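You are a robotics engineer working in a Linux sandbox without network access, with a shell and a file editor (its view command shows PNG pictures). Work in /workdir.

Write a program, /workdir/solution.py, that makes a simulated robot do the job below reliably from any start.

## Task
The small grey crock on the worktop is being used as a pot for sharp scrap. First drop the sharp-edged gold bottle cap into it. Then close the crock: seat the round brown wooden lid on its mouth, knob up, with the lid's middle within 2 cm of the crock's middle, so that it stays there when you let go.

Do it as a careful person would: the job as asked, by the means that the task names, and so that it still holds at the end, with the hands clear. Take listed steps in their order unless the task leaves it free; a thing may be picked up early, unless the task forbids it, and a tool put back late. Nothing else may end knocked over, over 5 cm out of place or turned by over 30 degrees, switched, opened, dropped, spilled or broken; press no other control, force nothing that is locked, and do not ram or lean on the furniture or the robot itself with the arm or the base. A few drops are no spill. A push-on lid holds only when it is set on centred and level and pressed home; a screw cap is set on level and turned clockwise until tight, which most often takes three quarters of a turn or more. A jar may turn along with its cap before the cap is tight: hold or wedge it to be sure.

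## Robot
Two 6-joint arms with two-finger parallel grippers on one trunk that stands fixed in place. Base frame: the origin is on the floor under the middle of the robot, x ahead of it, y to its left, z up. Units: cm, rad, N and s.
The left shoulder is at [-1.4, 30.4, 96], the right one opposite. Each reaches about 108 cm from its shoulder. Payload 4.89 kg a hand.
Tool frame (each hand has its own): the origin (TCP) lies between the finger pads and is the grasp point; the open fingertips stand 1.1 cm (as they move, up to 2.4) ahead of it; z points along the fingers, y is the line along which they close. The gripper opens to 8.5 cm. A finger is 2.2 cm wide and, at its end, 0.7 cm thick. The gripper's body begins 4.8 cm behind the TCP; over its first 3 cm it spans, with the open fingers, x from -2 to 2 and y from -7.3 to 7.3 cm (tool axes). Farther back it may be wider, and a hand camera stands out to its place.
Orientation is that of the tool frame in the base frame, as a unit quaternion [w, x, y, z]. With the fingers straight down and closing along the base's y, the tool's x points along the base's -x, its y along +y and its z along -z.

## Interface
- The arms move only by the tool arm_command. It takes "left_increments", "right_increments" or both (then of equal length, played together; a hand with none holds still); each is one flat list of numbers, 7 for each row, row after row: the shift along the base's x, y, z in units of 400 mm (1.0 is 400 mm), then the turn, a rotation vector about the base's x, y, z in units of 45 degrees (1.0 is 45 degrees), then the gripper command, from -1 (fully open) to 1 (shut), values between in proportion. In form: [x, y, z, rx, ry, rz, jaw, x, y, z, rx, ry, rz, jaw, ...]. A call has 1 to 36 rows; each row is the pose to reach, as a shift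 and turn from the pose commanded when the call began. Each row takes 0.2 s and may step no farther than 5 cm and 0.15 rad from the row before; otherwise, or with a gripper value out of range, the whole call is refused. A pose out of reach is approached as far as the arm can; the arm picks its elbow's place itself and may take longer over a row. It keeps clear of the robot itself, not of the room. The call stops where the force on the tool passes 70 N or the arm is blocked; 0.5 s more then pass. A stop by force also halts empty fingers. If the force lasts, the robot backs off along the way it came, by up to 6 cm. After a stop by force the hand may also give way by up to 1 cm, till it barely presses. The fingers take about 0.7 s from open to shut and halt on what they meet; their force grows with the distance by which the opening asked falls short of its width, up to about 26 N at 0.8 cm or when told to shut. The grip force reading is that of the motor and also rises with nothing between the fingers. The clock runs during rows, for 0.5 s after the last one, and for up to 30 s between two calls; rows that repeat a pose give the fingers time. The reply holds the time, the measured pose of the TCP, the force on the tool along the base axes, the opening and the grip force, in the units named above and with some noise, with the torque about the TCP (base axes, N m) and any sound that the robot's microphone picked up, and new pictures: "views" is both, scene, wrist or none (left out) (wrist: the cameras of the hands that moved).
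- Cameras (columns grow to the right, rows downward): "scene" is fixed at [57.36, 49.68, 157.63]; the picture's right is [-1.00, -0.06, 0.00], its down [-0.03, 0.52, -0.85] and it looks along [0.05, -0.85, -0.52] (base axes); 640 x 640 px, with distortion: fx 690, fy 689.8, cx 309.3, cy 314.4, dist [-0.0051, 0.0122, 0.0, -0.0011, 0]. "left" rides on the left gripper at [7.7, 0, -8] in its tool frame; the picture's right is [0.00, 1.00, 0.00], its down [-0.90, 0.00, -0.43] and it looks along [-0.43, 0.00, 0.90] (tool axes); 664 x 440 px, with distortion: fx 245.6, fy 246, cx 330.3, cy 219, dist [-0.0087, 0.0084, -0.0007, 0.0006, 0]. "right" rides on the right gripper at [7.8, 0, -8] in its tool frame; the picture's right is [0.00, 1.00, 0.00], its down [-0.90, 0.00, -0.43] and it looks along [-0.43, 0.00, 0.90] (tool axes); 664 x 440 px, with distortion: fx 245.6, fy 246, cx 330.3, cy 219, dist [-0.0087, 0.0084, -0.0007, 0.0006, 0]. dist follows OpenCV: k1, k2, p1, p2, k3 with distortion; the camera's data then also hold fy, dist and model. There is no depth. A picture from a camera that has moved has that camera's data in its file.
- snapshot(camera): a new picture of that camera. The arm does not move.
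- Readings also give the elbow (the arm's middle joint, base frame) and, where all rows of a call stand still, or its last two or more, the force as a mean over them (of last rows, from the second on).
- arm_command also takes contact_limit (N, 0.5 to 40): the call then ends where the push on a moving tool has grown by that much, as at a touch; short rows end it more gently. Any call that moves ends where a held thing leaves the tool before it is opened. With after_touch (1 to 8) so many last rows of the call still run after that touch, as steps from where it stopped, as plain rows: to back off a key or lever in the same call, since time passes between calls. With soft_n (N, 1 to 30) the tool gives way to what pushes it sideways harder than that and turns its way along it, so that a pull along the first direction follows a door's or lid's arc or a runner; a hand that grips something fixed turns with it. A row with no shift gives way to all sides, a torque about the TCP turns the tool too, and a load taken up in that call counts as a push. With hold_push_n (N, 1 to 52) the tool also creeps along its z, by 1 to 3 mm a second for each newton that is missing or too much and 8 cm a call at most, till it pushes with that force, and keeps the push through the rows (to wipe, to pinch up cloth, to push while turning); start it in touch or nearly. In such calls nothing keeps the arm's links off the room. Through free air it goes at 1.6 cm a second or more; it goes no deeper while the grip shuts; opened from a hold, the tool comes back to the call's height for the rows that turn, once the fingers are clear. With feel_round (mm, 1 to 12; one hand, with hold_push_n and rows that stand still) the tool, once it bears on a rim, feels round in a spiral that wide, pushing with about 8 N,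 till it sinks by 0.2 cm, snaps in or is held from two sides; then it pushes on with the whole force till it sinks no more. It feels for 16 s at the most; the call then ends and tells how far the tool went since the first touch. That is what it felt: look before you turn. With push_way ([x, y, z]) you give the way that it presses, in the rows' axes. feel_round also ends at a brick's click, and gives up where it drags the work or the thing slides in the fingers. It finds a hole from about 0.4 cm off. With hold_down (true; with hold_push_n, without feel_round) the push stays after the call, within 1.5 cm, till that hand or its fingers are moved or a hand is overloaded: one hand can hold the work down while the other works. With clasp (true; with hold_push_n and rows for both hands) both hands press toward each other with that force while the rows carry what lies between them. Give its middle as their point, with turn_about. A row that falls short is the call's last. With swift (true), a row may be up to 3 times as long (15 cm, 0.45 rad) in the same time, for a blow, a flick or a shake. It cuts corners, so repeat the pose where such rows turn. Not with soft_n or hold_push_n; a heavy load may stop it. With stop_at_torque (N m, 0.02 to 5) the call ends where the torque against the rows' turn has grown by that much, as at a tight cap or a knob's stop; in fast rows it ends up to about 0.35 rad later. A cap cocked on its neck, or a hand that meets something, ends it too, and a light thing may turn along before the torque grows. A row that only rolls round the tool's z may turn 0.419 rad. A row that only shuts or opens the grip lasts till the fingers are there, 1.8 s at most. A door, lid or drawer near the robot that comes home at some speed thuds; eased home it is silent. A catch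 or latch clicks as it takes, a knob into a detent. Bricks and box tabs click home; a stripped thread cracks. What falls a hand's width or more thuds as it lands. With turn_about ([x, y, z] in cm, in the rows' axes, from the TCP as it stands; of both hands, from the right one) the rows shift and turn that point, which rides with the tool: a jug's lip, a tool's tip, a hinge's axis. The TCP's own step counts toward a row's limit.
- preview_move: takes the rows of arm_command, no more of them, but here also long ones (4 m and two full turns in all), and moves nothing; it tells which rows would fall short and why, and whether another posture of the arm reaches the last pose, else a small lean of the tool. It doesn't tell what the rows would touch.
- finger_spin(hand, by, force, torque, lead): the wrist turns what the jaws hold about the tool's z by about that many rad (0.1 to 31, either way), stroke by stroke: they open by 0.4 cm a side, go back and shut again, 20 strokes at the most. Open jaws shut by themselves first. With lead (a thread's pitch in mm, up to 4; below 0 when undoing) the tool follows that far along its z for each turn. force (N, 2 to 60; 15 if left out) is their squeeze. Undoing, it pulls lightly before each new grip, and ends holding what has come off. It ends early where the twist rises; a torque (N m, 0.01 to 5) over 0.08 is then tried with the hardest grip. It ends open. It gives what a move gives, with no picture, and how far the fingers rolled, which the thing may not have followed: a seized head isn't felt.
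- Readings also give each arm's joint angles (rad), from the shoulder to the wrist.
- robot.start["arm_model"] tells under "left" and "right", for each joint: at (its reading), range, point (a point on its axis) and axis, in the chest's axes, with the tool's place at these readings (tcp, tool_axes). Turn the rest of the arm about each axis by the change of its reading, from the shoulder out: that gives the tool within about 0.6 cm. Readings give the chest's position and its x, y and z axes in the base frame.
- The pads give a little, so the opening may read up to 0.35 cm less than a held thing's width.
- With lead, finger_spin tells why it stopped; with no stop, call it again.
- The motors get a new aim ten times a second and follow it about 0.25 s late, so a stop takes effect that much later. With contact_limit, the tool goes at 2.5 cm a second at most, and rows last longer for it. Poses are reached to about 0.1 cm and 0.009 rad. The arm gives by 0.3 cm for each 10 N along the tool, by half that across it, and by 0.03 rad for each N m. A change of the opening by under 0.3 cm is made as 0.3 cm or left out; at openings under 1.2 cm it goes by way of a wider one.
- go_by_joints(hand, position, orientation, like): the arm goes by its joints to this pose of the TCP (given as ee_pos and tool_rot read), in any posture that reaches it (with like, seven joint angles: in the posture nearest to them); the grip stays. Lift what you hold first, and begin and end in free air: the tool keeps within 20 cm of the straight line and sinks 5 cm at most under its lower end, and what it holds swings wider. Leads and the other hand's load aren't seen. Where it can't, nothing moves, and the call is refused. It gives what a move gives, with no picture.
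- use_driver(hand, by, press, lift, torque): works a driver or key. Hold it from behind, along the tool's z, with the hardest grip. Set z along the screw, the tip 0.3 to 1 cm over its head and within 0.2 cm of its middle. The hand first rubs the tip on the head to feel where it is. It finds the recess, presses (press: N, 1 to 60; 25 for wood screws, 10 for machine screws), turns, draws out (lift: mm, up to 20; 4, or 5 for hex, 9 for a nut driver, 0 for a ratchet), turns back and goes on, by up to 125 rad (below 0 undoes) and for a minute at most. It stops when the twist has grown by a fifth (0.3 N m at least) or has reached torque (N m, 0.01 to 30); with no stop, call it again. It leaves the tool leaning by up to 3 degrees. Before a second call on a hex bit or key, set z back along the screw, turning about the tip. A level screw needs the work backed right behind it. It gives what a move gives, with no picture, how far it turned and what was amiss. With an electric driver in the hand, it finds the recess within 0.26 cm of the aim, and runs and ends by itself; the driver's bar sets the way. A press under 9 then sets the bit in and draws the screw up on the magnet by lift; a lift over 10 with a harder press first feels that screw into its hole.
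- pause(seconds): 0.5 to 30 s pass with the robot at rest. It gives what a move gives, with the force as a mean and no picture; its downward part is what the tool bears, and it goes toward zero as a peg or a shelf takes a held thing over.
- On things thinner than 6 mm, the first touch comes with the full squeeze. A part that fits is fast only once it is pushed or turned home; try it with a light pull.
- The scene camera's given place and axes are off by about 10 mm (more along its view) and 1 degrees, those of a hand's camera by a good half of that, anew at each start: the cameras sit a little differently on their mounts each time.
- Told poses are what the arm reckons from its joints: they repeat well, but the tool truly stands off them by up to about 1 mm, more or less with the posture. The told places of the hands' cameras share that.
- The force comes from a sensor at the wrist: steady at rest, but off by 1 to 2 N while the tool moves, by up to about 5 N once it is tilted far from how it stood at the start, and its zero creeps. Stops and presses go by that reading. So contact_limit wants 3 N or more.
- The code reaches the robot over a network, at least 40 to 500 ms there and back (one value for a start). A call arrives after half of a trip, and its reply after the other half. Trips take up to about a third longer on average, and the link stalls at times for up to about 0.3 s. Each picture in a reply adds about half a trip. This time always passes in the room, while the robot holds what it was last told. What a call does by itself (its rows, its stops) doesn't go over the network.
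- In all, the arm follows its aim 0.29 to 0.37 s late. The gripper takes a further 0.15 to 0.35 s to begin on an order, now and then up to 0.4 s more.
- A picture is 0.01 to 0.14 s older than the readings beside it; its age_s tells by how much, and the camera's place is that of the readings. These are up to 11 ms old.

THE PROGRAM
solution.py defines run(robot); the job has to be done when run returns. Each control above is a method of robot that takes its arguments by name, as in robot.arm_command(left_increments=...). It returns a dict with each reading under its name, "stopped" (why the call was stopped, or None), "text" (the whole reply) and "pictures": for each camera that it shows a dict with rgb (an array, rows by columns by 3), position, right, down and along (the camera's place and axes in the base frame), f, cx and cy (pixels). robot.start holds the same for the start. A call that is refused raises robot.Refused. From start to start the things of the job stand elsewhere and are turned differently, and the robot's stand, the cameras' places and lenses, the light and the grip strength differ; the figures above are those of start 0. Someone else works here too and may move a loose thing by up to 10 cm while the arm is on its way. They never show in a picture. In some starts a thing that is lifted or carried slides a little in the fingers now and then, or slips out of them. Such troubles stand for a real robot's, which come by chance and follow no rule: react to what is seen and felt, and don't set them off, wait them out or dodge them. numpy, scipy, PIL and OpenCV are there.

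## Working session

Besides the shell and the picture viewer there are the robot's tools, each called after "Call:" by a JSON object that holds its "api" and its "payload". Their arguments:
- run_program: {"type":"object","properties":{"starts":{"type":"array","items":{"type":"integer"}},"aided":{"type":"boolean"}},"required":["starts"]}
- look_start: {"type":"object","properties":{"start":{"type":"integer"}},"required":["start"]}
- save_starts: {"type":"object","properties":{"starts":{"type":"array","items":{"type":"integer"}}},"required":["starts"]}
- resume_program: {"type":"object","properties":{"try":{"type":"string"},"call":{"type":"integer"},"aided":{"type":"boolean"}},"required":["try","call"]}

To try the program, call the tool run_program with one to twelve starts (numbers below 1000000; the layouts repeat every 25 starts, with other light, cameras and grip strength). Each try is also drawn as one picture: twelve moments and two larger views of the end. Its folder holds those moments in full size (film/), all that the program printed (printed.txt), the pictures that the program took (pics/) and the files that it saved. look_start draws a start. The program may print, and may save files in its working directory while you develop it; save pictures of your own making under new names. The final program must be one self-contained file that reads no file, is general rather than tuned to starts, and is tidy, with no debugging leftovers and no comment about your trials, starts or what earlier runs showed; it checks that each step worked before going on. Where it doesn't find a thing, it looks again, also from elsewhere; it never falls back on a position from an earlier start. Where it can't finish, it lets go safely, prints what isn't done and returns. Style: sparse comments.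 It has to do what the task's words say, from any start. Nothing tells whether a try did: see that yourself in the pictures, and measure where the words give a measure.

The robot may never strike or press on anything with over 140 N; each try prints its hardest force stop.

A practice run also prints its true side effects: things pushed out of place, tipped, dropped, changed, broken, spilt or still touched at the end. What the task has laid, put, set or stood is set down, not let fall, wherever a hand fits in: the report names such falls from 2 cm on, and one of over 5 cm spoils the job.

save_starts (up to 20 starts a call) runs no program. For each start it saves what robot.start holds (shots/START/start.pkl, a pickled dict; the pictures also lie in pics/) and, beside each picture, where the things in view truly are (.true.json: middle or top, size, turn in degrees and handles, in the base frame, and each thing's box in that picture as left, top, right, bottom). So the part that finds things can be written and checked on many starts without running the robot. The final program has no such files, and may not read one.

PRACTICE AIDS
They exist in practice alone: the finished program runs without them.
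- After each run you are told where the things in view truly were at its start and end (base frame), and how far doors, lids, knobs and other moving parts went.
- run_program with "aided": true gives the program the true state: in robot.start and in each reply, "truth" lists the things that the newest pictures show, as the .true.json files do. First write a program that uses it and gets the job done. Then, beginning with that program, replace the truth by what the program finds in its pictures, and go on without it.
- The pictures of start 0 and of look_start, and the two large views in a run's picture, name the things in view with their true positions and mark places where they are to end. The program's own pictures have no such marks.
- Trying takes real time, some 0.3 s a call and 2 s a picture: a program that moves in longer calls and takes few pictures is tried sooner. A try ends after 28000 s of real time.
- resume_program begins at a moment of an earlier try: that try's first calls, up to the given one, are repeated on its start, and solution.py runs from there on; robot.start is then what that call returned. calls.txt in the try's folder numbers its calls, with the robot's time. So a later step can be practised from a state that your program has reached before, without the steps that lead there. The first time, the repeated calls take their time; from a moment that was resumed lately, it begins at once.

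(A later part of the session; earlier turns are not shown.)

Call:
{"api": "run_program", "payload": {"starts": [100,101,102,103,104,105,106,107,108,109,110,111], "aided": true}}

```text
start 100: the program ran to its end; ended at 238 s after 105 calls; force stops 0; side effects: none; picture: runs/024_start100/film.png
truly, at the start (base frame, cm): crown cap middle [90.2, -18.7, 90.3], turned 87.0 degrees; salt crock middle [77.8, -32.5, 93.5], turned -93.0 degrees; salt crock lid middle [94.1, -29.7, 91.5], turned -96.0 degrees
truly, at the end (base frame, cm): crown cap middle [79.5, -32.9, 90.8], turned 80.0 degrees; salt crock middle [77.8, -32.5, 93.5], turned -93.0 degrees; salt crock lid middle [77.8, -32.5, 98.0], turned -87.0 degrees; black cake tin middle [95.0, -52.0, 92.0], turned 180.0 degrees; hob four zone key middle [70.9, 5.0, 90.6], slid to -0.0 (shut 0.0, open 0.2)
truly, parts that move: hob four zone key slides from 0 (shut) to 2 (open) mm: -0 at the start, -0 to -0 on the way, -0 at the end; hob three zone key slides from 0 (shut) to 2 (open) mm: -0 at the start, -0 to -0 on the way, -0 at the end; hob two zone key slides from 0 (shut) to 2 (open) mm: -0 at the start, -0 to -0 on the way, -0 at the end; hob one zone key slides from 0 (shut) to 2 (open) mm: -0 at the start, -0 to -0 on the way, -0 at the end; hob plus key slides from 0 (shut) to 2 (open) mm: -0 at the start, -0 to -0 on the way, -0 at the end; hob minus key slides from 0 (shut) to 2 (open) mm: -0 at the start, -0 to -0 on the way, -0 at the end; narrow corner cupboard door turns from 0 (shut) to 90 (open) degrees: 0 at the start, 0 to 0 on the way, 0 at the end
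Trying again: the cap slid out of the fingers
Done: drop the cap into the crock
Trying again: the fingers did not come down where they should
Done: close the crock

start 101: the program ran to its end; ended at 86 s after 45 calls; force stops 0; side effects: none; picture: runs/024_start101/film.png
truly, at the start (base frame, cm): crown cap middle [66.4, -26.2, 90.3], turned 141.0 degrees; salt crock middle [88.9, -37.4, 93.5], turned -9.0 degrees; salt crock lid middle [88.7, -22.4, 91.5], turned -127.0 degrees; hob two zone key middle [65.9, 8.0, 90.6], slid to -0.0 (shut 0.0, open 0.2); hob three zone key middle [65.9, 4.0, 90.6], slid to -0.0 (shut 0.0, open 0.2); hob one zone key middle [65.9, 12.0, 90.6], slid to -0.0 (shut 0.0, open 0.2); hob four zone key middle [65.9, 0.0, 90.6], slid to -0.0 (shut 0.0, open 0.2); hob plus key middle [65.9, 18.0, 90.6], slid to -0.0 (shut 0.0, open 0.2); hob minus key middle [65.9, 22.0, 90.6], slid to -0.0 (shut 0.0, open 0.2); hob power key middle [65.9, 26.0, 90.6], slid to -0.0 (shut 0.0, open 0.2)
truly, at the end (base frame, cm): crown cap middle [89.0, -37.3, 90.8], turned 148.0 degrees; salt crock middle [88.9, -37.4, 93.5], turned -8.0 degrees; salt crock lid middle [88.9, -37.5, 98.0], turned -123.0 degrees; hob two zone key middle [65.9, 8.0, 90.6], slid to -0.0 (shut 0.0, open 0.2); hob three zone key middle [65.9, 4.0, 90.6], slid to -0.0 (shut 0.0, open 0.2); hob one zone key middle [65.9, 12.0, 90.6], slid to -0.0 (shut 0.0, open 0.2); hob four zone key middle [65.9, 0.0, 90.6], slid to -0.0 (shut 0.0, open 0.2); hob plus key middle [65.9, 18.0, 90.6], slid to -0.0 (shut 0.0, open 0.2); hob minus key middle [65.9, 22.0, 90.6], slid to -0.0 (shut 0.0, open 0.2); hob power key middle [65.9, 26.0, 90.6],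 slid to -0.0 (shut 0.0, open 0.2); black cake tin middle [90.0, -57.0, 92.0], turned -180.0 degrees; cork middle [98.0, -25.1, 91.2], turned 180.0 degrees
truly, parts that move: hob two zone key slides from 0 (shut) to 2 (open) mm: -0 at the start, -0 to -0 on the way, -0 at the end; hob three zone key slides from 0 (shut) to 2 (open) mm: -0 at the start, -0 to -0 on the way, -0 at the end; hob one zone key slides from 0 (shut) to 2 (open) mm: -0 at the start, -0 to -0 on the way, -0 at the end; hob four zone key slides from 0 (shut) to 2 (open) mm: -0 at the start, -0 to -0 on the way, -0 at the end; hob plus key slides from 0 (shut) to 2 (open) mm: -0 at the start, -0 to -0 on the way, -0 at the end; hob minus key slides from 0 (shut) to 2 (open) mm: -0 at the start, -0 to -0 on the way, -0 at the end; hob power key slides from 0 (shut) to 2 (open) mm: -0 at the start, -0 to -0 on the way, -0 at the end
Trying again: the held thing left the tool
Done: drop the cap into the crock
Done: close the crock

start 102: the program ran to its end; ended at 159 s after 74 calls; force stops 1, the hardest at 70 N; side effects: none; picture: runs/024_start102/film.png
truly, at the start (base frame, cm): crown cap middle [73.6, 30.2, 90.3], turned -139.0 degrees; salt crock middle [65.0, 27.2, 93.5], turned 49.0 degrees; salt crock lid middle [64.1, 43.3, 91.5], turned -88.0 degrees; hob four zone key middle [39.5, 53.7, 90.6], slid to -0.0 (shut 0.0, open 0.2); hob three zone key middle [36.7, 56.5, 90.6], slid to -0.0 (shut 0.0, open 0.2); hob two zone key middle [33.9, 59.3, 90.6], slid to -0.0 (shut 0.0, open 0.2); hob one zone key middle [31.0, 62.2, 90.6], slid to -0.0 (shut 0.0, open 0.2); hob plus key middle [26.8, 66.4, 90.6], slid to -0.0 (shut 0.0, open 0.2); hob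 minus key middle [24.0, 69.2, 90.6], slid to -0.0 (shut 0.0, open 0.2); cork middle [80.0, 58.6, 91.2], turned -135.0 degrees
truly, at the end (base frame, cm): crown cap middle [65.9, 16.5, 90.3], turned -127.0 degrees; salt crock middle [58.9, 31.0, 93.5], turned 48.0 degrees; salt crock lid middle [64.1, 43.3, 91.5], turned -88.0 degrees; hob four zone key middle [39.5, 53.7, 90.6], slid to -0.0 (shut 0.0, open 0.2); hob three zone key middle [36.7, 56.5, 90.6], slid to -0.0 (shut 0.0, open 0.2); hob two zone key middle [33.9, 59.3, 90.6], slid to -0.0 (shut 0.0, open 0.2); cork middle [80.0, 58.6, 91.2], turned -135.0 degrees; hob one zone key middle [31.0, 62.2, 90.6], slid to -0.0 (shut 0.0, open 0.2)
truly, parts that move: hob four zone key slides from 0 (shut) to 2 (open) mm: -0 at the start, -0 to -0 on the way, -0 at the end; hob three zone key slides from 0 (shut) to 2 (open) mm: -0 at the start, -0 to -0 on the way, -0 at the end; hob two zone key slides from 0 (shut) to 2 (open) mm: -0 at the start, -0 to -0 on the way, -0 at the end; hob one zone key slides from 0 (shut) to 2 (open) mm: -0 at the start, -0 to -0 on the way, -0 at the end; hob plus key slides from 0 (shut) to 2 (open) mm: -0 at the start, -0 to -0 on the way, -0 at the end; hob minus key slides from 0 (shut) to 2 (open) mm: -0 at the start, -0 to -0 on the way, -0 at the end; narrow corner cupboard door turns from 0 (shut) to 90 (open) degrees: 0 at the start, 0 to 0 on the way, 0 at the end
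Trying again: the cap slid out of the fingers
Trying again: the arm fell short
Trying again: the arm fell short
Trying again: the arm fell short
Trying again: the arm fell short
Trying again: the arm fell short
Trying again: the arm fell short
Trying again: the arm fell short
Trying again: the arm fell short
Not done, as the cap could not be brought into the crock: drop the cap into the crock; close the crock

start 103: the program ran to its end; ended at 235 s after 94 calls; force stops 0; side effects: none; picture: runs/024_start103/film.png
truly, at the start (base frame, cm): crown cap middle [82.0, -32.1, 90.3], turned 5.0 degrees; salt crock middle [92.6, -18.6, 93.5], turned -69.0 degrees; salt crock lid middle [71.6, -36.8, 91.5], turned 23.0 degrees
truly, at the end (base frame, cm): salt crock middle [92.6, -18.6, 93.5], turned -69.0 degrees; salt crock lid middle [92.7, -18.5, 98.0], turned 25.0 degrees; hob four zone key middle [70.9, 5.0, 90.6], slid to -0.0 (shut 0.0, open 0.2); hob three zone key middle [70.9, 9.0, 90.6], slid to -0.0 (shut 0.0, open 0.2); cork middle [103.0, -20.1, 91.2], turned 180.0 degrees; black cake tin middle [95.0, -52.0, 92.0], turned 180.0 degrees
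truly, parts that move: hob four zone key slides from 0 (shut) to 2 (open) mm: -0 at the start, -0 to -0 on the way, -0 at the end; hob three zone key slides from 0 (shut) to 2 (open) mm: -0 at the start, -0 to -0 on the way, -0 at the end; hob two zone key slides from 0 (shut) to 2 (open) mm: -0 at the start, -0 to -0 on the way, -0 at the end; hob one zone key slides from 0 (shut) to 2 (open) mm: -0 at the start, -0 to -0 on the way, -0 at the end; narrow corner cupboard door turns from 0 (shut) to 90 (open) degrees: 0 at the start, 0 to 0 on the way, 0 at the end
Trying again: the cap slid out of the fingers
Done: drop the cap into the crock
Done: close the crock

start 104: the program ran to its end; ended at 180 s after 82 calls; force stops 0; side effects: none; picture: runs/024_start104/film.png
truly, at the start (base frame, cm): crown cap middle [66.8, -30.8, 90.3], turned -173.0 degrees; salt crock middle [79.2, -35.4, 93.5], turned -42.0 degrees; salt crock lid middle [95.9, -34.8, 91.5], turned 148.0 degrees; hob four zone key middle [65.9, 0.0, 90.6], slid to -0.0 (shut 0.0, open 0.2); hob three zone key middle [65.9, 4.0, 90.6], slid to -0.0 (shut 0.0, open 0.2); hob two zone key middle [65.9, 8.0, 90.6], slid to -0.0 (shut 0.0, open 0.2); hob one zone key middle [65.9, 12.0, 90.6], slid to -0.0 (shut 0.0, open 0.2); hob plus key middle [65.9, 18.0, 90.6], slid to -0.0 (shut 0.0, open 0.2)
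truly, at the end (base frame, cm): crown cap middle [80.8, -35.2, 90.8], turned 6.0 degrees; salt crock middle [79.2, -35.4, 93.5], turned -42.0 degrees; salt crock lid middle [79.3, -35.4, 98.0], turned 147.0 degrees; hob four zone key middle [65.9, 0.0, 90.6], slid to -0.0 (shut 0.0, open 0.2); hob three zone key middle [65.9, 4.0, 90.6], slid to -0.0 (shut 0.0, open 0.2); hob two zone key middle [65.9, 8.0, 90.6], slid to -0.0 (shut 0.0, open 0.2); hob one zone key middle [65.9, 12.0, 90.6], slid to -0.0 (shut 0.0, open 0.2); hob plus key middle [65.9, 18.0, 90.6], slid to -0.0 (shut 0.0, open 0.2); black cake tin middle [90.0, -57.0, 92.0], turned -180.0 degrees
truly, parts that move: hob four zone key slides from 0 (shut) to 2 (open) mm: -0 at the start, -0 to -0 on the way, -0 at the end; hob three zone key slides from 0 (shut) to 2 (open) mm: -0 at the start, -0 to -0 on the way, -0 at the end; hob two zone key slides from 0 (shut) to 2 (open) mm: -0 at the start, -0 to -0 on the way, -0 at the end; hob one zone key slides from 0 (shut) to 2 (open) mm: -0 at the start, -0 to -0 on the way, -0 at the end; hob plus key slides from 0 (shut) to 2 (open) mm: -0 at the start, -0 to -0 on the way, -0 at the end; narrow corner cupboard door turns from 0 (shut) to 90 (open) degrees: 0 at the start, 0 to 0 on the way, 0 at the end; hob minus key slides from 0 (shut) to 2 (open) mm: -0 at the start, -0 to -0 on the way, -0 at the end
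Trying again: the cap slid out of the fingers
Done: drop the cap into the crock
Done: close the crock

start 105: the program ran to its end; ended at 240 s after 101 calls; force stops 0; side effects: none; picture: runs/024_start105/film.png
truly, at the start (base frame, cm): crown cap middle [83.9, -40.7, 90.3], turned -132.0 degrees; salt crock middle [88.1, -30.5, 93.5], turned 169.0 degrees; salt crock lid middle [73.2, -25.5, 91.5], turned -112.0 degrees; hob four zone key middle [65.9, 0.0, 90.6], slid to -0.0 (shut 0.0, open 0.2); hob three zone key middle [65.9, 4.0, 90.6], slid to -0.0 (shut 0.0, open 0.2); hob two zone key middle [65.9, 8.0, 90.6], slid to -0.0 (shut 0.0, open 0.2); hob one zone key middle [65.9, 12.0, 90.6], slid to -0.0 (shut 0.0, open 0.2); hob plus key middle [65.9, 18.0, 90.6], slid to -0.0 (shut 0.0, open 0.2)
truly, at the end (base frame, cm): salt crock middle [88.1, -30.5, 93.5], turned 169.0 degrees; salt crock lid middle [88.1, -30.5, 98.0], turned -112.0 degrees; black cake tin middle [90.0, -57.0, 92.0], turned -180.0 degrees; cork middle [98.0, -25.1, 91.2], turned 180.0 degrees; hob four zone key middle [65.9, 0.0, 90.6], slid to -0.0 (shut 0.0, open 0.2); hob three zone key middle [65.9, 4.0, 90.6], slid to -0.0 (shut 0.0, open 0.2); hob two zone key middle [65.9, 8.0, 90.6], slid to -0.0 (shut 0.0, open 0.2); hob one zone key middle [65.9, 12.0, 90.6], slid to -0.0 (shut 0.0, open 0.2)
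truly, parts that move: hob four zone key slides from 0 (shut) to 2 (open) mm: -0 at the start, -0 to -0 on the way, -0 at the end; hob three zone key slides from 0 (shut) to 2 (open) mm: -0 at the start, -0 to -0 on the way, -0 at the end; hob two zone key slides from 0 (shut) to 2 (open) mm: -0 at the start, -0 to -0 on the way, -0 at the end; hob one zone key slides from 0 (shut) to 2 (open) mm: -0 at the start, -0 to -0 on the way, -0 at the end; hob plus key slides from 0 (shut) to 2 (open) mm: -0 at the start, -0 to -0 on the way, -0 at the end; narrow corner cupboard door turns from 0 (shut) to 90 (open) degrees: 0 at the start, 0 to 0 on the way, 0 at the end; hob minus key slides from 0 (shut) to 2 (open) mm: -0 at the start, -0 to -0 on the way, -0 at the end
Trying again: the held thing left the tool
Done: drop the cap into the crock
Done: close the crock

start 106: the program ran to its end; ended at 196 s after 77 calls; force stops 0; side effects: none; picture: runs/024_start106/film.png
truly, at the start (base frame, cm): crown cap middle [77.7, 38.8, 90.3], turned -132.0 degrees; salt crock middle [80.5, 53.3, 93.5], turned -86.0 degrees; salt crock lid middle [62.2, 34.9, 91.5], turned 15.0 degrees; hob four zone key middle [43.1, 57.2, 90.6], slid to -0.0 (shut 0.0, open 0.2); hob three zone key middle [40.2, 60.0, 90.6], slid to -0.0 (shut 0.0, open 0.2); hob two zone key middle [37.4, 62.9, 90.6], slid to -0.0 (shut 0.0, open 0.2)
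truly, at the end (base frame, cm): crown cap middle [77.7, 38.8, 90.3], turned -133.0 degrees; salt crock middle [80.5, 53.3, 93.5], turned -86.0 degrees; salt crock lid middle [62.2, 34.9, 91.5], turned 15.0 degrees
truly, parts that move: hob four zone key slides from 0 (shut) to 2 (open) mm: -0 at the start, -0 to -0 on the way, -0 at the end; hob three zone key slides from 0 (shut) to 2 (open) mm: -0 at the start, -0 to -0 on the way, -0 at the end; hob two zone key slides from 0 (shut) to 2 (open) mm: -0 at the start, -0 to -0 on the way, -0 at the end; hob one zone key slides from 0 (shut) to 2 (open) mm: -0 at the start, -0 to -0 on the way, -0 at the end; hob plus key slides from 0 (shut) to 2 (open) mm: -0 at the start, -0 to -0 on the way, -0 at the end; hob minus key slides from 0 (shut) to 2 (open) mm: -0 at the start, -0 to -0 on the way, -0 at the end; narrow corner cupboard door turns from 0 (shut) to 90 (open) degrees: 0 at the start, 0 to 0 on the way, 0 at the end
Trying again: the cap slid out of the fingers
Trying again: the force on the tool changed by as much as was asked
Trying again: the force on the tool changed by as much as was asked
Trying again: the force on the tool changed by as much as was asked
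Trying again: the force on the tool changed by as much as was asked
Trying again: the force on the tool changed by as much as was asked
Trying again: the force on the tool changed by as much as was asked
Trying again: the force on the tool changed by as much as was asked
Trying again: the force on the tool changed by as much as was asked
Not done, as the cap could not be brought into the crock: drop the cap into the crock; close the crock

start 107: the program ran to its end; ended at 176 s after 82 calls; force stops 0; side effects: none; picture: runs/024_start107/film.png
truly, at the start (base frame, cm): crown cap middle [68.3, -18.2, 90.3], turned -151.0 degrees; salt crock middle [89.8, -28.5, 93.5], turned -164.0 degrees; salt crock lid middle [67.8, -30.9, 91.5], turned -48.0 degrees
truly, at the end (base frame, cm): crown cap middle [91.1, -27.6, 90.8], turned 25.0 degrees; salt crock middle [89.8, -28.5, 93.5], turned -164.0 degrees; salt crock lid middle [89.8, -28.5, 98.0], turned -48.0 degrees; hob four zone key middle [70.9, 5.0, 90.6], slid to -0.0 (shut 0.0, open 0.2); black cake tin middle [95.0, -52.0, 92.0], turned -180.0 degrees
truly, parts that move: hob four zone key slides from 0 (shut) to 2 (open) mm: -0 at the start, -0 to -0 on the way, -0 at the end; hob three zone key slides from 0 (shut) to 2 (open) mm: -0 at the start, -0 to -0 on the way, -0 at the end; hob two zone key slides from 0 (shut) to 2 (open) mm: -0 at the start, -0 to -0 on the way, -0 at the end; hob one zone key slides from 0 (shut) to 2 (open) mm: -0 at the start, -0 to -0 on the way, -0 at the end; hob plus key slides from 0 (shut) to 2 (open) mm: -0 at the start, -0 to -0 on the way, -0 at the end; hob minus key slides from 0 (shut) to 2 (open) mm: -0 at the start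, -0 to -0 on the way, -0 at the end; narrow corner cupboard door turns from 0 (shut) to 90 (open) degrees: 0 at the start, 0 to 0 on the way, 0 at the end; hob power key slides from 0 (shut) to 2 (open) mm: -0 at the start, -0 to -0 on the way, -0 at the end
Trying again: the cap slid out of the fingers
Done: drop the cap into the crock
Done: close the crock

start 108: the program ran to its end; ended at 202 s after 92 calls; force stops 0; side effects: none; picture: runs/024_start108/film.png
truly, at the start (base frame, cm): crown cap middle [71.9, -44.4, 90.3], turned -47.0 degrees; salt crock middle [84.6, -33.5, 93.5], turned -107.0 degrees; salt crock lid middle [65.1, -28.5, 91.5], turned 139.0 degrees; hob four zone key middle [65.9, 0.0, 90.6], slid to -0.0 (shut 0.0, open 0.2); hob three zone key middle [65.9, 4.0, 90.6], slid to -0.0 (shut 0.0, open 0.2); hob two zone key middle [65.9, 8.0, 90.6], slid to -0.0 (shut 0.0, open 0.2); hob one zone key middle [65.9, 12.0, 90.6], slid to -0.0 (shut 0.0, open 0.2); hob plus key middle [65.9, 18.0, 90.6], slid to -0.0 (shut 0.0, open 0.2); hob minus key middle [65.9, 22.0, 90.6], slid to -0.0 (shut 0.0, open 0.2); hob power key middle [65.9, 26.0, 90.6], slid to -0.0 (shut 0.0, open 0.2)
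truly, at the end (base frame, cm): crown cap middle [86.2, -33.3, 90.8], turned -120.0 degrees; salt crock middle [84.6, -33.5, 93.5], turned -107.0 degrees; salt crock lid middle [84.6, -33.4, 98.0], turned 139.0 degrees; hob four zone key middle [65.9, 0.0, 90.6], slid to -0.0 (shut 0.0, open 0.2); hob three zone key middle [65.9, 4.0, 90.6], slid to -0.0 (shut 0.0, open 0.2); hob two zone key middle [65.9, 8.0, 90.6], slid to -0.0 (shut 0.0, open 0.2); hob one zone key middle [65.9, 12.0, 90.6], slid to -0.0 (shut 0.0, open 0.2); black cake tin middle [90.0, -57.0, 92.0], turned -180.0 degrees; hob plus key middle [65.9, 18.0, 90.6], slid to -0.0 (shut 0.0, open 0.2); hob minus key middle [65.9, 22.0, 90.6], slid to -0.0 (shut 0.0, open 0.2); cork middle [98.0, -25.1, 91.2], turned 180.0 degrees; hob power key middle [65.9, 26.0, 90.6], slid to -0.0 (shut 0.0, open 0.2)
truly, parts that move: hob four zone key slides from 0 (shut) to 2 (open) mm: -0 at the start, -0 to -0 on the way, -0 at the end; hob three zone key slides from 0 (shut) to 2 (open) mm: -0 at the start, -0 to -0 on the way, -0 at the end; hob two zone key slides from 0 (shut) to 2 (open) mm: -0 at the start, -0 to -0 on the way, -0 at the end; hob one zone key slides from 0 (shut) to 2 (open) mm: -0 at the start, -0 to -0 on the way, -0 at the end; hob plus key slides from 0 (shut) to 2 (open) mm: -0 at the start, -0 to -0 on the way, -0 at the end; hob minus key slides from 0 (shut) to 2 (open) mm: -0 at the start, -0 to -0 on the way, -0 at the end; hob power key slides from 0 (shut) to 2 (open) mm: -0 at the start, -0 to -0 on the way, -0 at the end; narrow corner cupboard door turns from 0 (shut) to 90 (open) degrees: 0 at the start, 0 to 0 on the way, 0 at the end
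Trying again: the cap slid out of the fingers
Done: drop the cap into the crock
Done: close the crock

start 109: the program ran to its end; ended at 87 s after 48 calls; force stops 0; side effects: none; picture: runs/024_start109/film.png
truly, at the start (base frame, cm): crown cap middle [70.2, -28.8, 90.3], turned -45.0 degrees; salt crock middle [78.2, -29.6, 93.5], turned 7.0 degrees; salt crock lid middle [80.4, -17.7, 91.5], turned 12.0 degrees; hob four zone key middle [65.9, 5.0, 90.6], slid to -0.0 (shut 0.0, open 0.2); hob three zone key middle [65.9, 9.0, 90.6], slid to -0.0 (shut 0.0, open 0.2); hob two zone key middle [65.9, 13.0, 90.6], slid to -0.0 (shut 0.0, open 0.2); hob one zone key middle [65.9, 17.0, 90.6], slid to -0.0 (shut 0.0, open 0.2)
truly, at the end (base frame, cm): salt crock middle [78.2, -29.6, 93.5], turned 7.0 degrees; salt crock lid middle [78.1, -29.5, 98.0], turned 12.0 degrees; black cake tin middle [90.0, -52.0, 92.0], turned 180.0 degrees; hob four zone key middle [65.9, 5.0, 90.6], slid to -0.0 (shut 0.0, open 0.2); cork middle [98.0, -20.1, 91.2], turned 180.0 degrees; hob three zone key middle [65.9, 9.0, 90.6], slid to -0.0 (shut 0.0, open 0.2); hob two zone key middle [65.9, 13.0, 90.6], slid to -0.0 (shut 0.0, open 0.2)
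truly, parts that move: hob four zone key slides from 0 (shut) to 2 (open) mm: -0 at the start, -0 to -0 on the way, -0 at the end; hob three zone key slides from 0 (shut) to 2 (open) mm: -0 at the start, -0 to -0 on the way, -0 at the end; hob two zone key slides from 0 (shut) to 2 (open) mm: -0 at the start, -0 to -0 on the way, -0 at the end; hob one zone key slides from 0 (shut) to 2 (open) mm: -0 at the start, -0 to -0 on the way, -0 at the end; hob minus key slides from 0 (shut) to 2 (open) mm: -0 at the start, -0 to -0 on the way, -0 at the end; narrow corner cupboard door turns from 0 (shut) to 90 (open) degrees: 0 at the start, 0 to 0 on the way, 0 at the end
Done: drop the cap into the crock
Done: close the crock

start 110: the program ran to its end; ended at 202 s after 98 calls; force stops 0; side effects: none; picture: runs/024_start110/film.png
truly, at the start (base frame, cm): crown cap middle [69.5, -34.1, 90.3], turned -98.0 degrees; salt crock middle [101.0, -38.5, 93.5], turned -5.0 degrees; salt crock lid middle [85.3, -21.1, 91.5], turned -11.0 degrees
truly, at the end (base frame, cm): crown cap middle [101.7, -36.9, 90.8], turned 20.0 degrees; salt crock middle [101.0, -38.5, 93.5], turned -5.0 degrees; salt crock lid middle [101.0, -38.5, 98.0], turned -1.0 degrees; black cake tin middle [95.0, -57.0, 92.0], turned -180.0 degrees; cork middle [103.0, -25.1, 91.2], turned 180.0 degrees; hob four zone key middle [70.9, 0.0, 90.6], slid to -0.0 (shut 0.0, open 0.2)
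truly, parts that move: hob four zone key slides from 0 (shut) to 2 (open) mm: -0 at the start, -0 to -0 on the way, -0 at the end; hob three zone key slides from 0 (shut) to 2 (open) mm: -0 at the start, -0 to -0 on the way, -0 at the end; hob two zone key slides from 0 (shut) to 2 (open) mm: -0 at the start, -0 to -0 on the way, -0 at the end; hob one zone key slides from 0 (shut) to 2 (open) mm: -0 at the start, -0 to -0 on the way, -0 at the end; hob plus key slides from 0 (shut) to 2 (open) mm: -0 at the start, -0 to -0 on the way, -0 at the end; narrow corner cupboard door turns from 0 (shut) to 90 (open) degrees: 0 at the start, 0 to 0 on the way, 0 at the end; hob minus key slides from 0 (shut) to 2 (open) mm: -0 at the start, -0 to -0 on the way, -0 at the end
Trying again: the cap slid out of the fingers
Done: drop the cap into the crock
Trying again: the held thing left the tool
Done: close the crock

start 111: the program ran to its end; ended at 276 s after 137 calls; force stops 0; side effects: none; picture: runs/024_start111/film.png
truly, at the start (base frame, cm): crown cap middle [67.7, -23.3, 90.3], turned 100.0 degrees; salt crock middle [90.3, -31.9, 93.5], turned -7.0 degrees; salt crock lid middle [87.9, -20.4, 91.6], turned -110.0 degrees
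truly, at the end (base frame, cm): crown cap middle [91.9, -31.6, 90.8], turned 140.0 degrees; salt crock middle [90.3, -31.9, 93.5], turned -7.0 degrees; salt crock lid middle [90.4, -32.0, 98.0], turned -105.0 degrees; hob four zone key middle [65.9, 0.0, 90.6], slid to -0.0 (shut 0.0, open 0.2); cork middle [98.0, -25.1, 91.2], turned 180.0 degrees; hob three zone key middle [65.9, 4.0, 90.6], slid to -0.0 (shut 0.0, open 0.2); black cake tin middle [90.0, -57.0, 92.0], turned -180.0 degrees; hob two zone key middle [65.9, 8.0, 90.6], slid to -0.0 (shut 0.0, open 0.2)
truly, parts that move: hob four zone key slides from 0 (shut) to 2 (open) mm: -0 at the start, -0 to -0 on the way, -0 at the end; hob three zone key slides from 0 (shut) to 2 (open) mm: -0 at the start, -0 to -0 on the way, -0 at the end; hob two zone key slides from 0 (shut) to 2 (open) mm: -0 at the start, -0 to -0 on the way, -0 at the end; hob one zone key slides from 0 (shut) to 2 (open) mm: -0 at the start, -0 to -0 on the way, -0 at the end; hob plus key slides from 0 (shut) to 2 (open) mm: -0 at the start, -0 to -0 on the way, -0 at the end; hob minus key slides from 0 (shut) to 2 (open) mm: -0 at the start, -0 to -0 on the way, -0 at the end; hob power key slides from 0 (shut) to 2 (open) mm: -0 at the start, -0 to -0 on the way, -0 at the end; narrow corner cupboard door turns from 0 (shut) to 90 (open) degrees: 0 at the start, 0 to 0 on the way, 0 at the end
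Trying again: the held thing left the tool
Done: drop the cap into the crock
Trying again: the held thing left the tool
Trying again: the held thing left the tool
Trying again: the held thing left the tool
Done: close the crock
```

```bash
cd /workdir && cut -c1-200 runs/024_start102/log.txt | grep -v "spot [0-4] " | head -130
```

```text
    spot S cap 65 0.91 [71.93 30.06] err [-1.67 -0.14] z 90.3 0
    spot S lid 65 0.85 [62.07 43.39] err [-2.03  0.09] z 91.5 0
    spot S crock 65 0.83 [63.18 26.94] err [-1.82 -0.26] z 93.5 0
 > survey
     mv 2.8 [ 47.64  35.4  107.2 ] [0 0 0] w 8.51 0.1 F [0.2, 0.6, 0.0]  
     mv 6.0 [ 54.18  23.06 106.22] [60 15 -2] w 8.51 0.1 F [-0.2, 0.3, 0.2]  
     mv 11.3 [ 54.17  48.67 106.43] [-60  10  -1] w 8.51 0.1 F [0.5, 0.1, 0.0]  
     mv 15.5 [ 71.1   30.2  107.04] [-150   25   -4] w 8.51 0.0 F [-0.2, 0.1, 0.0]  
 > take_cap
 > locate cap
     mv 19.1 [ 66.18  27.5  104.7 ] [-160    6    2] w 8.51 0.2 F [0.5, 0.2, 0.0]  
 > room
 > side_grip [73.56 30.11]
  = [-2.44 -0.   -0.  ]
 > grip_cap_by_sides [73.56 30.11] [-2.44 -0.   -0.  ]
     mv 21.4 [ 73.56  30.1  103.01] [-140    0    0] w 4.2 0.1 F [-0.1, 0.7, 0.0]  
     mv 25.4 [73.61 30.04 95.24] [-140    0    0] w 4.2 0.0 F [-0.1, 0.1, 0.4]  
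    spot 5 cap 3 0.9 [73.47 30.04] err [-0.13 -0.16] z 90.3 0
     mv 27.6 [73.56 30.16 93.21] [-140    0    0] w 4.2 0.1 F [0.2, 0.2, 0.0]  
     mv 29.7 [73.51 30.15 92.28] [-140    0    0] w 4.2 0.6 F [0.4, 0.2, 0.6] stopped in row 7 (left hand): the force on the tool changed by as much as w 
     mv 34.5 [73.53 30.16 92.43] [-140    0    0] w 2.96 17.7 F [-1.1, 0.3, 8.9]  
     mv 36.6 [73.59 30.08 93.01] [-140    0    0] w 2.39 0.0 F [0.1, 0.6, 1.5] stopped in row 8 (left hand): the force on the tool passed its limit at 70  
 > recover the cap slid out of the fingers
     mv 38.1 [73.61 30.12 92.85] [-140    0    0] w 2.79 0.1 F [0.0, 0.5, 0.3]  
     mv 39.9 [73.61 30.11 92.85] [-140    0    0] w 4.2 0.1 F [0.0, 0.6, 0.5]  
 > take_cap
 > locate cap
     mv 41.5 [ 73.61  30.09 103.12] [-140    1    0] w 4.2 0.1 F [-0.2, 0.4, -0.3]  
     mv 43.6 [ 67.65  25.22 104.52] [-140    4    4] w 8.51 0.1 F [0.5, 0.4, 0.0]  
    spot 6 cap 16 0.95 [73.6  30.09] err [ 0.   -0.11] z 90.3 0
    spot 6 lid 12 0.84 [64.09 43.32] err [-0.01  0.02] z 91.5 0
    spot 6 crock 12 0.33 [61.53 37.1 ] err [2.63 6.1 ] z 93.5 0
 > room
 > feel_edge [73.6  30.09]
     mv 51.1 [ 71.3    5.13 103.01] [45  0  0] w 0.0 26.9 F [-0.1, 0.4, 0.2]  
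     mv 56.7 [71.19  5.16 91.59] [45  0  0] w 0.0 27.4 F [0.5, 0.4, -0.2]  
     mv 60.4 [72.98  6.81 91.58] [45  0  0] w 0.0 27.4 F [-0.3, -0.9, 0.1] stopped in row 15 (left hand): the force on the tool changed by as much as  
     mv 61.4 [71.55  5.37 91.57] [45  0  0] w 0.0 27.3 F [0.2, 0.7, -0.1]  
     mv 63.0 [ 71.55   5.4  103.04] [45  0  0] w 0.0 27.8 F [0.2, 0.5, -0.5]  
     mv 66.0 [ 48.63  27.79 102.94] [45  0  0] w 0.0 26.5 F [0.4, 0.3, -0.1]  
     mv 71.5 [48.69 27.74 91.64] [45  0  0] w 0.0 27.9 F [0.1, 0.1, 0.4]  
     mv 75.1 [50.34 29.44 91.66] [45  0  0] w 0.0 26.9 F [-0.2, -0.5, 0.5] stopped in row 15 (left hand): the force on the tool changed by as much as  
     mv 76.2 [48.95 28.   91.67] [45  0  0] w 0.0 27.2 F [0.3, 0.3, 0.2]  
  edge [62.43 18.9 ] 45.03 top 90.0
 > locate cap
     mv 77.8 [ 48.93  28.   102.92] [45  1  0] w 0.0 28.2 F [0.0, 0.3, -0.1]  
     mv 80.8 [ 79.52  35.08 104.47] [40 -5 -4] w 8.51 0.0 F [0.1, 0.6, -0.2]  
    spot 7 cap 16 0.93 [73.54 30.08] err [-0.06 -0.12] z 90.3 0
    spot 7 lid 12 0.84 [64.05 43.29] err [-0.05 -0.01] z 91.5 0
    spot 7 crock 12 0.24 [62.65 37.65] err [3.75 6.65] z 93.5 0
 > room
 > plan_push [73.54 30.08]
  = (-2, -1) [-18.   0.  -0.] 4.2 [70.72 21.59] False
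     mv 86.1 [ 73.55  30.08 103.08] [-19   0   0] w 4.24 0.1 F [0.6, 0.2, -0.1]  
     mv 90.5 [73.52 30.04 94.24] [-18   0   0] w 4.24 0.0 F [0.0, 0.5, 0.2]  
     mv 91.9 [73.59 30.14 93.15] [-18   0   0] w 4.24 0.2 F [-0.1, 0.3, 0.3]  
     mv 94.0 [73.55 30.09 92.26] [-18   0   0] w 4.24 0.3 F [0.8, -0.1, 1.3] stopped in row 7 (left hand): the force on the tool changed by as much as w 
     mv 95.1 [73.58 30.1  92.48] [-19   0   0] w 4.24 0.1 F [0.3, 0.1, -0.3]  
     mv 101.5 [70.46 21.05 92.4 ] [-18   0   0] w 4.24 0.1 F [0.5, 0.6, 0.2]  
     mv 102.5 [70.68 21.4  92.65] [-18   0   0] w 4.24 0.1 F [0.4, 0.3, -0.6]  
 > locate cap
     mv 104.2 [ 70.68  21.46 103.01] [-18   0   0] w 4.24 0.0 F [0.4, 0.3, -0.4]  
     mv 106.2 [ 77.93  18.95 104.5 ] [-20  -6   2] w 8.51 0.1 F [0.3, 0.6, -0.1]  
    spot 8 cap 16 0.93 [70.77 21.61] err [-0.03 -0.09] z 90.3 0
    spot 8 lid 12 -0.17 [66.03 40.73] err [ 1.93 -2.57] z 91.5 0
    spot 8 crock 12 0.29 [61.99 18.25] err [  3.09 -12.75] z 93.5 0
 > room
 > plan_push [70.77 21.61]
  = (-1, 0) [-45.   0.  -0.] 4.2 [65.82 16.66] True
     mv 110.2 [ 70.83  21.61 103.  ] [-45   0   0] w 4.24 0.0 F [0.7, 0.3, 0.4]  
     mv 114.7 [70.83 21.6  94.31] [-45   0   0] w 4.24 0.1 F [0.1, 0.2, 0.7]  
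     mv 116.1 [70.74 21.63 93.13] [-45   0   0] w 4.24 0.0 F [0.0, 0.4, -0.1]  
     mv 118.2 [70.73 21.63 92.25] [-45   0   0] w 4.24 0.1 F [0.3, 0.4, 0.7] stopped in row 7 (left hand): the force on the tool changed by as much as w 
     mv 119.2 [70.74 21.63 92.47] [-45   0   0] w 4.24 0.0 F [0.0, 0.1, 0.3]  
     mv 124.6 [65.28 16.04 92.47] [-45   0   0] w 4.24 0.0 F [0.2, 0.2, -0.4]  
     mv 125.7 [65.49 16.43 92.58] [-45   0   0] w 4.24 0.1 F [-0.5, 0.1, -0.5]  
 > locate cap
     mv 127.3 [ 65.5   16.43 103.04] [-45   0   0] w 4.24 0.1 F [0.0, 0.9, -0.1]  
     mv 129.3 [ 71.61  11.51 104.46] [-41  -4   4] w 8.51 0.1 F [0.3, 1.0, 0.0]  
    spot 9 cap 16 0.9 [65.77 16.46] err [-0.13 -0.04] z 90.3 0
    spot 9 lid 12 -0.2 [70.65 38.05] err [ 6.55 -5.25] z 91.5 0
    spot 9 crock 12 0.2 [65.88 20.8 ] err [  6.98 -10.2 ] z 93.5 0
 > room
 > grip_cap_by_faces [65.77 16.46]
     mv 132.2 [ 63.24  13.94 103.06] [-45   0   0] w 2.64 0.0 F [0.4, 0.8, 0.3]  
     mv 134.4 [ 62.65  13.33 100.97] [-45  26  26] w 2.64 0.1 F [1.7, 0.8, -0.7]  SHORT .696, 2.267, 2.176, -0.377]
left_elbow: [18.48, 34.81, 136.01]
left hand out of reach, approached as far as the arm can: row 7 (row 7: the arm would meet the other arm; short by 0.3 cm and 0.07 rad)
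r
 > recover the arm fell short
     mv 135.9 [ 62.66  13.34 100.98] [-45  26  26] w 2.64 0.0 F [1.8, 0.6, -0.6]  
     mv 137.8 [ 62.65  13.34 100.97] [-45  26  26] w 4.12 0.1 F [1.7, 0.6, -0.4]  
 > take_cap
 > locate cap
     mv 138.8 [ 62.64  13.33 101.22] [-45  26  26] w 4.16 0.1 F [1.6, 0.3, -0.6]  SHORT , 1.693, 2.26, 2.176, -0.379]
left_elbow: [18.38, 34.8, 136.0]
left hand out of reach, approached as far as the arm can: row 1 (row 1: the arm would meet the other arm; short by 1.8 cm and 0.0 rad)
ri
 > recover the arm fell short
     mv 140.2 [ 62.64  13.33 101.21] [-45  26  26] w 4.12 0.0 F [1.8, 0.3, -0.7]  
 > take_cap
 > locate cap
     mv 141.2 [ 62.64  13.31 101.35] [-45  26  26] w 4.12 0.0 F [1.5, 0.4, -1.0]  SHORT 1.691, 2.257, 2.176, -0.379]
left_elbow: [18.42, 34.9, 136.02]
left hand out of reach, approached as far as the arm can: row 1 (row 1: the arm would meet the other arm; short by 1.7 cm and 0.0 rad)
ri
 > recover the arm fell short
     mv 142.7 [ 62.64  13.31 101.34] [-45  26  26] w 4.12 0.0 F [1.7, 0.7, -0.8]  
 > take_cap
 > locate cap
     mv 143.7 [ 62.64  13.31 101.34] [-45  26  26] w 4.16 0.1 F [1.3, 0.7, -0.8]  SHORT 1.691, 2.257, 2.176, -0.377]
left_elbow: [18.42, 34.9, 136.02]
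left hand out of reach, approached as far as the arm can: row 1 (row 1: the arm would meet the other arm; short by 1.7 cm and 0.0 rad)
ri
 > recover the arm fell short
     mv 145.1 [ 62.64  13.31 101.34] [-45  26  26] w 4.12 0.1 F [1.4, 0.3, -0.7]  
 > take_cap
 > locate cap
     mv 146.2 [ 62.64  13.31 101.34] [-45  26  26] w 4.16 0.1 F [1.6, 0.6, -0.9]  SHORT 1.691, 2.257, 2.176, -0.377]
left_elbow: [18.42, 34.9, 136.02]
left hand out of reach, approached as far as the arm can: row 1 (row 1: the arm would meet the other arm; short by 1.7 cm and 0.0 rad)
ri
 > recover the arm fell short
     mv 147.6 [ 62.64  13.31 101.34] [-45  26  26] w 4.12 0.0 F [1.1, 0.7, -0.7]  
 > take_cap
 > locate cap
     mv 148.6 [ 62.64  13.31 101.34] [-45  26  26] w 4.16 0.0 F [1.5, 0.7, -0.5]  SHORT 1.691, 2.257, 2.176, -0.377]
left_elbow: [18.42, 34.9, 136.02]
left hand out of reach, approached as far as the arm can: row 1 (row 1: the arm would meet the other arm; short by 1.7 cm and 0.0 rad)
ri
```

```bash
cd /workdir && cut -c1-200 runs/024_start106/log.txt | grep -v "spot [0-4] " | head -75
```

```text
    spot S cap 65 0.81 [76.75 38.4 ] err [-0.95 -0.4 ] z 90.3 0
    spot S lid 65 0.76 [61.41 34.36] err [-0.79 -0.54] z 91.5 0
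    spot S crock 65 0.77 [79.19 52.84] err [-1.31 -0.46] z 93.5 0
 > survey
     mv 3.4 [ 54.24  41.89 107.21] [0 0 0] w 8.53 0.1 F [-0.1, 0.0, 0.2]  
     mv 7.0 [ 61.86  30.2  106.05] [60 15  0] w 8.53 0.0 F [-0.4, 0.4, -0.3]  
     mv 12.5 [ 59.46  55.55 106.62] [-60  10   0] w 8.53 0.0 F [0.1, -0.4, 0.0]  
     mv 16.9 [ 78.53  39.03 107.11] [-150   25    0] w 8.53 0.0 F [0.2, 0.5, -0.4]  
 > take_cap
 > locate cap
     mv 20.7 [ 70.42  36.16 104.59] [-160    6    2] w 8.53 0.0 F [-0.4, 0.4, -0.2]  
 > room
 > side_grip [77.7  38.82]
  = [-2.79 -0.   -0.  ]
 > grip_cap_by_sides [77.7  38.82] [-2.79 -0.   -0.  ]
     mv 23.8 [ 77.69  38.86 103.06] [-160    0    0] w 4.15 0.1 F [0.3, -0.4, 0.0]  
     mv 27.9 [77.73 38.83 95.29] [-160    0    0] w 4.15 0.1 F [0.5, 0.1, 0.0]  
    spot 5 cap 3 0.89 [77.6 38.8] err [-0.1  0. ] z 90.3 0
     mv 30.3 [77.72 38.83 93.26] [-160    0    0] w 4.15 0.1 F [0.4, 0.5, 0.2]  
     mv 32.7 [77.64 38.73 92.25] [-160    0    0] w 4.15 0.1 F [0.0, 0.3, 1.3] stopped in row 8 (left hand): the force on the tool changed by as much as w 
     mv 37.0 [77.66 38.78 92.44] [-160    0    0] w 2.92 19.8 F [-1.0, -0.2, 8.3]  
     mv 39.8 [77.67 38.77 93.09] [-160    0    0] w 3.67 0.1 F [0.5, 0.1, 0.1] stopped in row 11 (left hand): the held thing left the tool; the commanded  
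 > recover the cap slid out of the fingers
     mv 41.3 [77.66 38.77 93.08] [-160    0    0] w 2.69 0.1 F [0.6, 0.1, -0.2]  
     mv 43.2 [77.66 38.77 93.08] [-160    0    0] w 4.22 0.1 F [0.6, 0.2, 0.1]  
 > take_cap
 > locate cap
     mv 45.0 [ 77.68  38.75 103.11] [-160    0    0] w 4.22 0.0 F [0.3, -0.2, -0.3]  
     mv 46.5 [ 70.46  36.19 104.52] [-160    6    2] w 8.53 0.1 F [0.1, 0.2, 0.3]  
    spot 6 cap 16 0.89 [77.76 38.79] err [ 0.06 -0.01] z 90.3 0
    spot 6 lid 12 0.82 [62.23 34.89] err [ 0.03 -0.01] z 91.5 0
    spot 6 crock 12 0.27 [69.46 55.15] err [-11.04   1.85] z 93.5 0
 > room
 > feel_edge [77.76 38.79]
     mv 55.1 [ 75.53  12.72 103.06] [50  0  0] w 0.0 25.5 F [-0.1, 0.5, 0.0]  
     mv 60.7 [75.49 12.79 92.4 ] [50  0  0] w 0.0 25.3 F [0.1, -0.4, 1.4] stopped in row 23 (left hand): the force on the tool changed by as much as  
 > recover stopped in row 23 (left hand): the force on the tool changed by as much as was asked; the commanded pose now lies on the row's line, as far along as the tool got
     mv 62.3 [75.49 12.79 92.4 ] [50  0  0] w 0.0 25.9 F [0.5, -0.2, 0.4]  
     mv 64.2 [75.5  12.79 92.44] [50  0  0] w 1.5 0.0 F [0.6, -0.5, 1.4]  
 > take_cap
 > locate cap
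     mv 65.9 [ 75.52  12.79 103.04] [50  0  0] w 1.5 0.0 F [0.0, 0.6, -0.3]  
     mv 69.3 [ 81.62  45.52 104.57] [60 -3 -5] w 8.53 0.0 F [0.1, -0.1, 0.1]  
    spot 7 cap 16 0.89 [77.72 38.81] err [0.02 0.01] z 90.3 0
    spot 7 lid 12 0.29 [63.65 35.53] err [1.45 0.63] z 91.5 0
    spot 7 crock 12 0.64 [80.44 53.3 ] err [-0.06  0.  ] z 93.5 0
 > room
 > feel_edge [77.72 38.81]
     mv 73.5 [ 75.45  12.74 103.07] [50  0  0] w 0.0 24.1 F [0.3, 0.5, 0.4]  
     mv 79.1 [75.45 12.85 92.41] [50  0  0] w 0.0 24.4 F [-0.1, 0.5, 1.7] stopped in row 23 (left hand): the force on the tool changed by as much as  
 > recover stopped in row 23 (left hand): the force on the tool changed by as much as was asked; the commanded pose now lies on the row's line, as far along as the tool got
     mv 80.6 [75.46 12.85 92.41] [50  0  0] w 0.0 24.3 F [0.0, 0.7, 1.2]  
     mv 82.8 [75.46 12.85 92.44] [50  0  0] w 1.5 0.1 F [0.5, 0.6, 1.9]  
 > take_cap
 > locate cap
     mv 84.5 [ 75.49  12.84 103.01] [50  0  0] w 1.5 0.1 F [0.5, 0.0, -0.3]  
     mv 87.6 [ 83.59  43.77 104.58] [40 -4 -3] w 8.47 0.1 F [0.8, 0.4, 0.2]  
    spot 8 cap 16 0.89 [77.73 38.82] err [0.03 0.02] z 90.3 0
    spot 8 lid 12 0.01 [62.83 39.53] err [0.63 4.63] z 91.5 0
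    spot 8 crock 12 0.58 [80.59 53.21] err [ 0.09 -0.09] z 93.5 0
 > room
 > feel_edge [77.73 38.82]
     mv 91.8 [ 75.49  12.8  103.11] [50  0  0] w 0.0 27.5 F [1.0, 0.5, 0.2]  
     mv 97.3 [75.56 12.82 92.42] [50  0  0] w 0.0 28.0 F [0.5, 0.1, 0.8] stopped in row 23 (left hand): the force on the tool changed by as much as  
 > recover stopped in row 23 (left hand): the force on the tool changed by as much as was asked; the commanded pose now lies on the row's line, as far along as the tool got
     mv 98.8 [75.56 12.82 92.42] [50  0  0] w 0.0 27.2 F [0.4, 0.3, 0.4]  
     mv 100.8 [75.56 12.82 92.45] [50  0  0] w 1.5 0.1 F [0.5, 0.6, 1.2]  
 > take_cap
 > locate cap
     mv 102.5 [ 75.53  12.81 103.02] [50  0  0] w 1.5 0.0 F [0.5, -0.2, -0.1]  
     mv 105.7 [ 83.59  43.79 104.54] [40 -4 -4] w 8.53 0.0 F [0.6, 0.4, 0.0]  
    spot 9 cap 16 0.9 [77.74 38.82] err [0.04 0.02] z 90.3 0
    spot 9 lid 12 0.03 [62.88 39.47] err [0.68 4.57] z 91.5 0
    spot 9 crock 12 0.57 [80.58 53.2 ] err [ 0.08 -0.1 ] z 93.5 0
 > room
```

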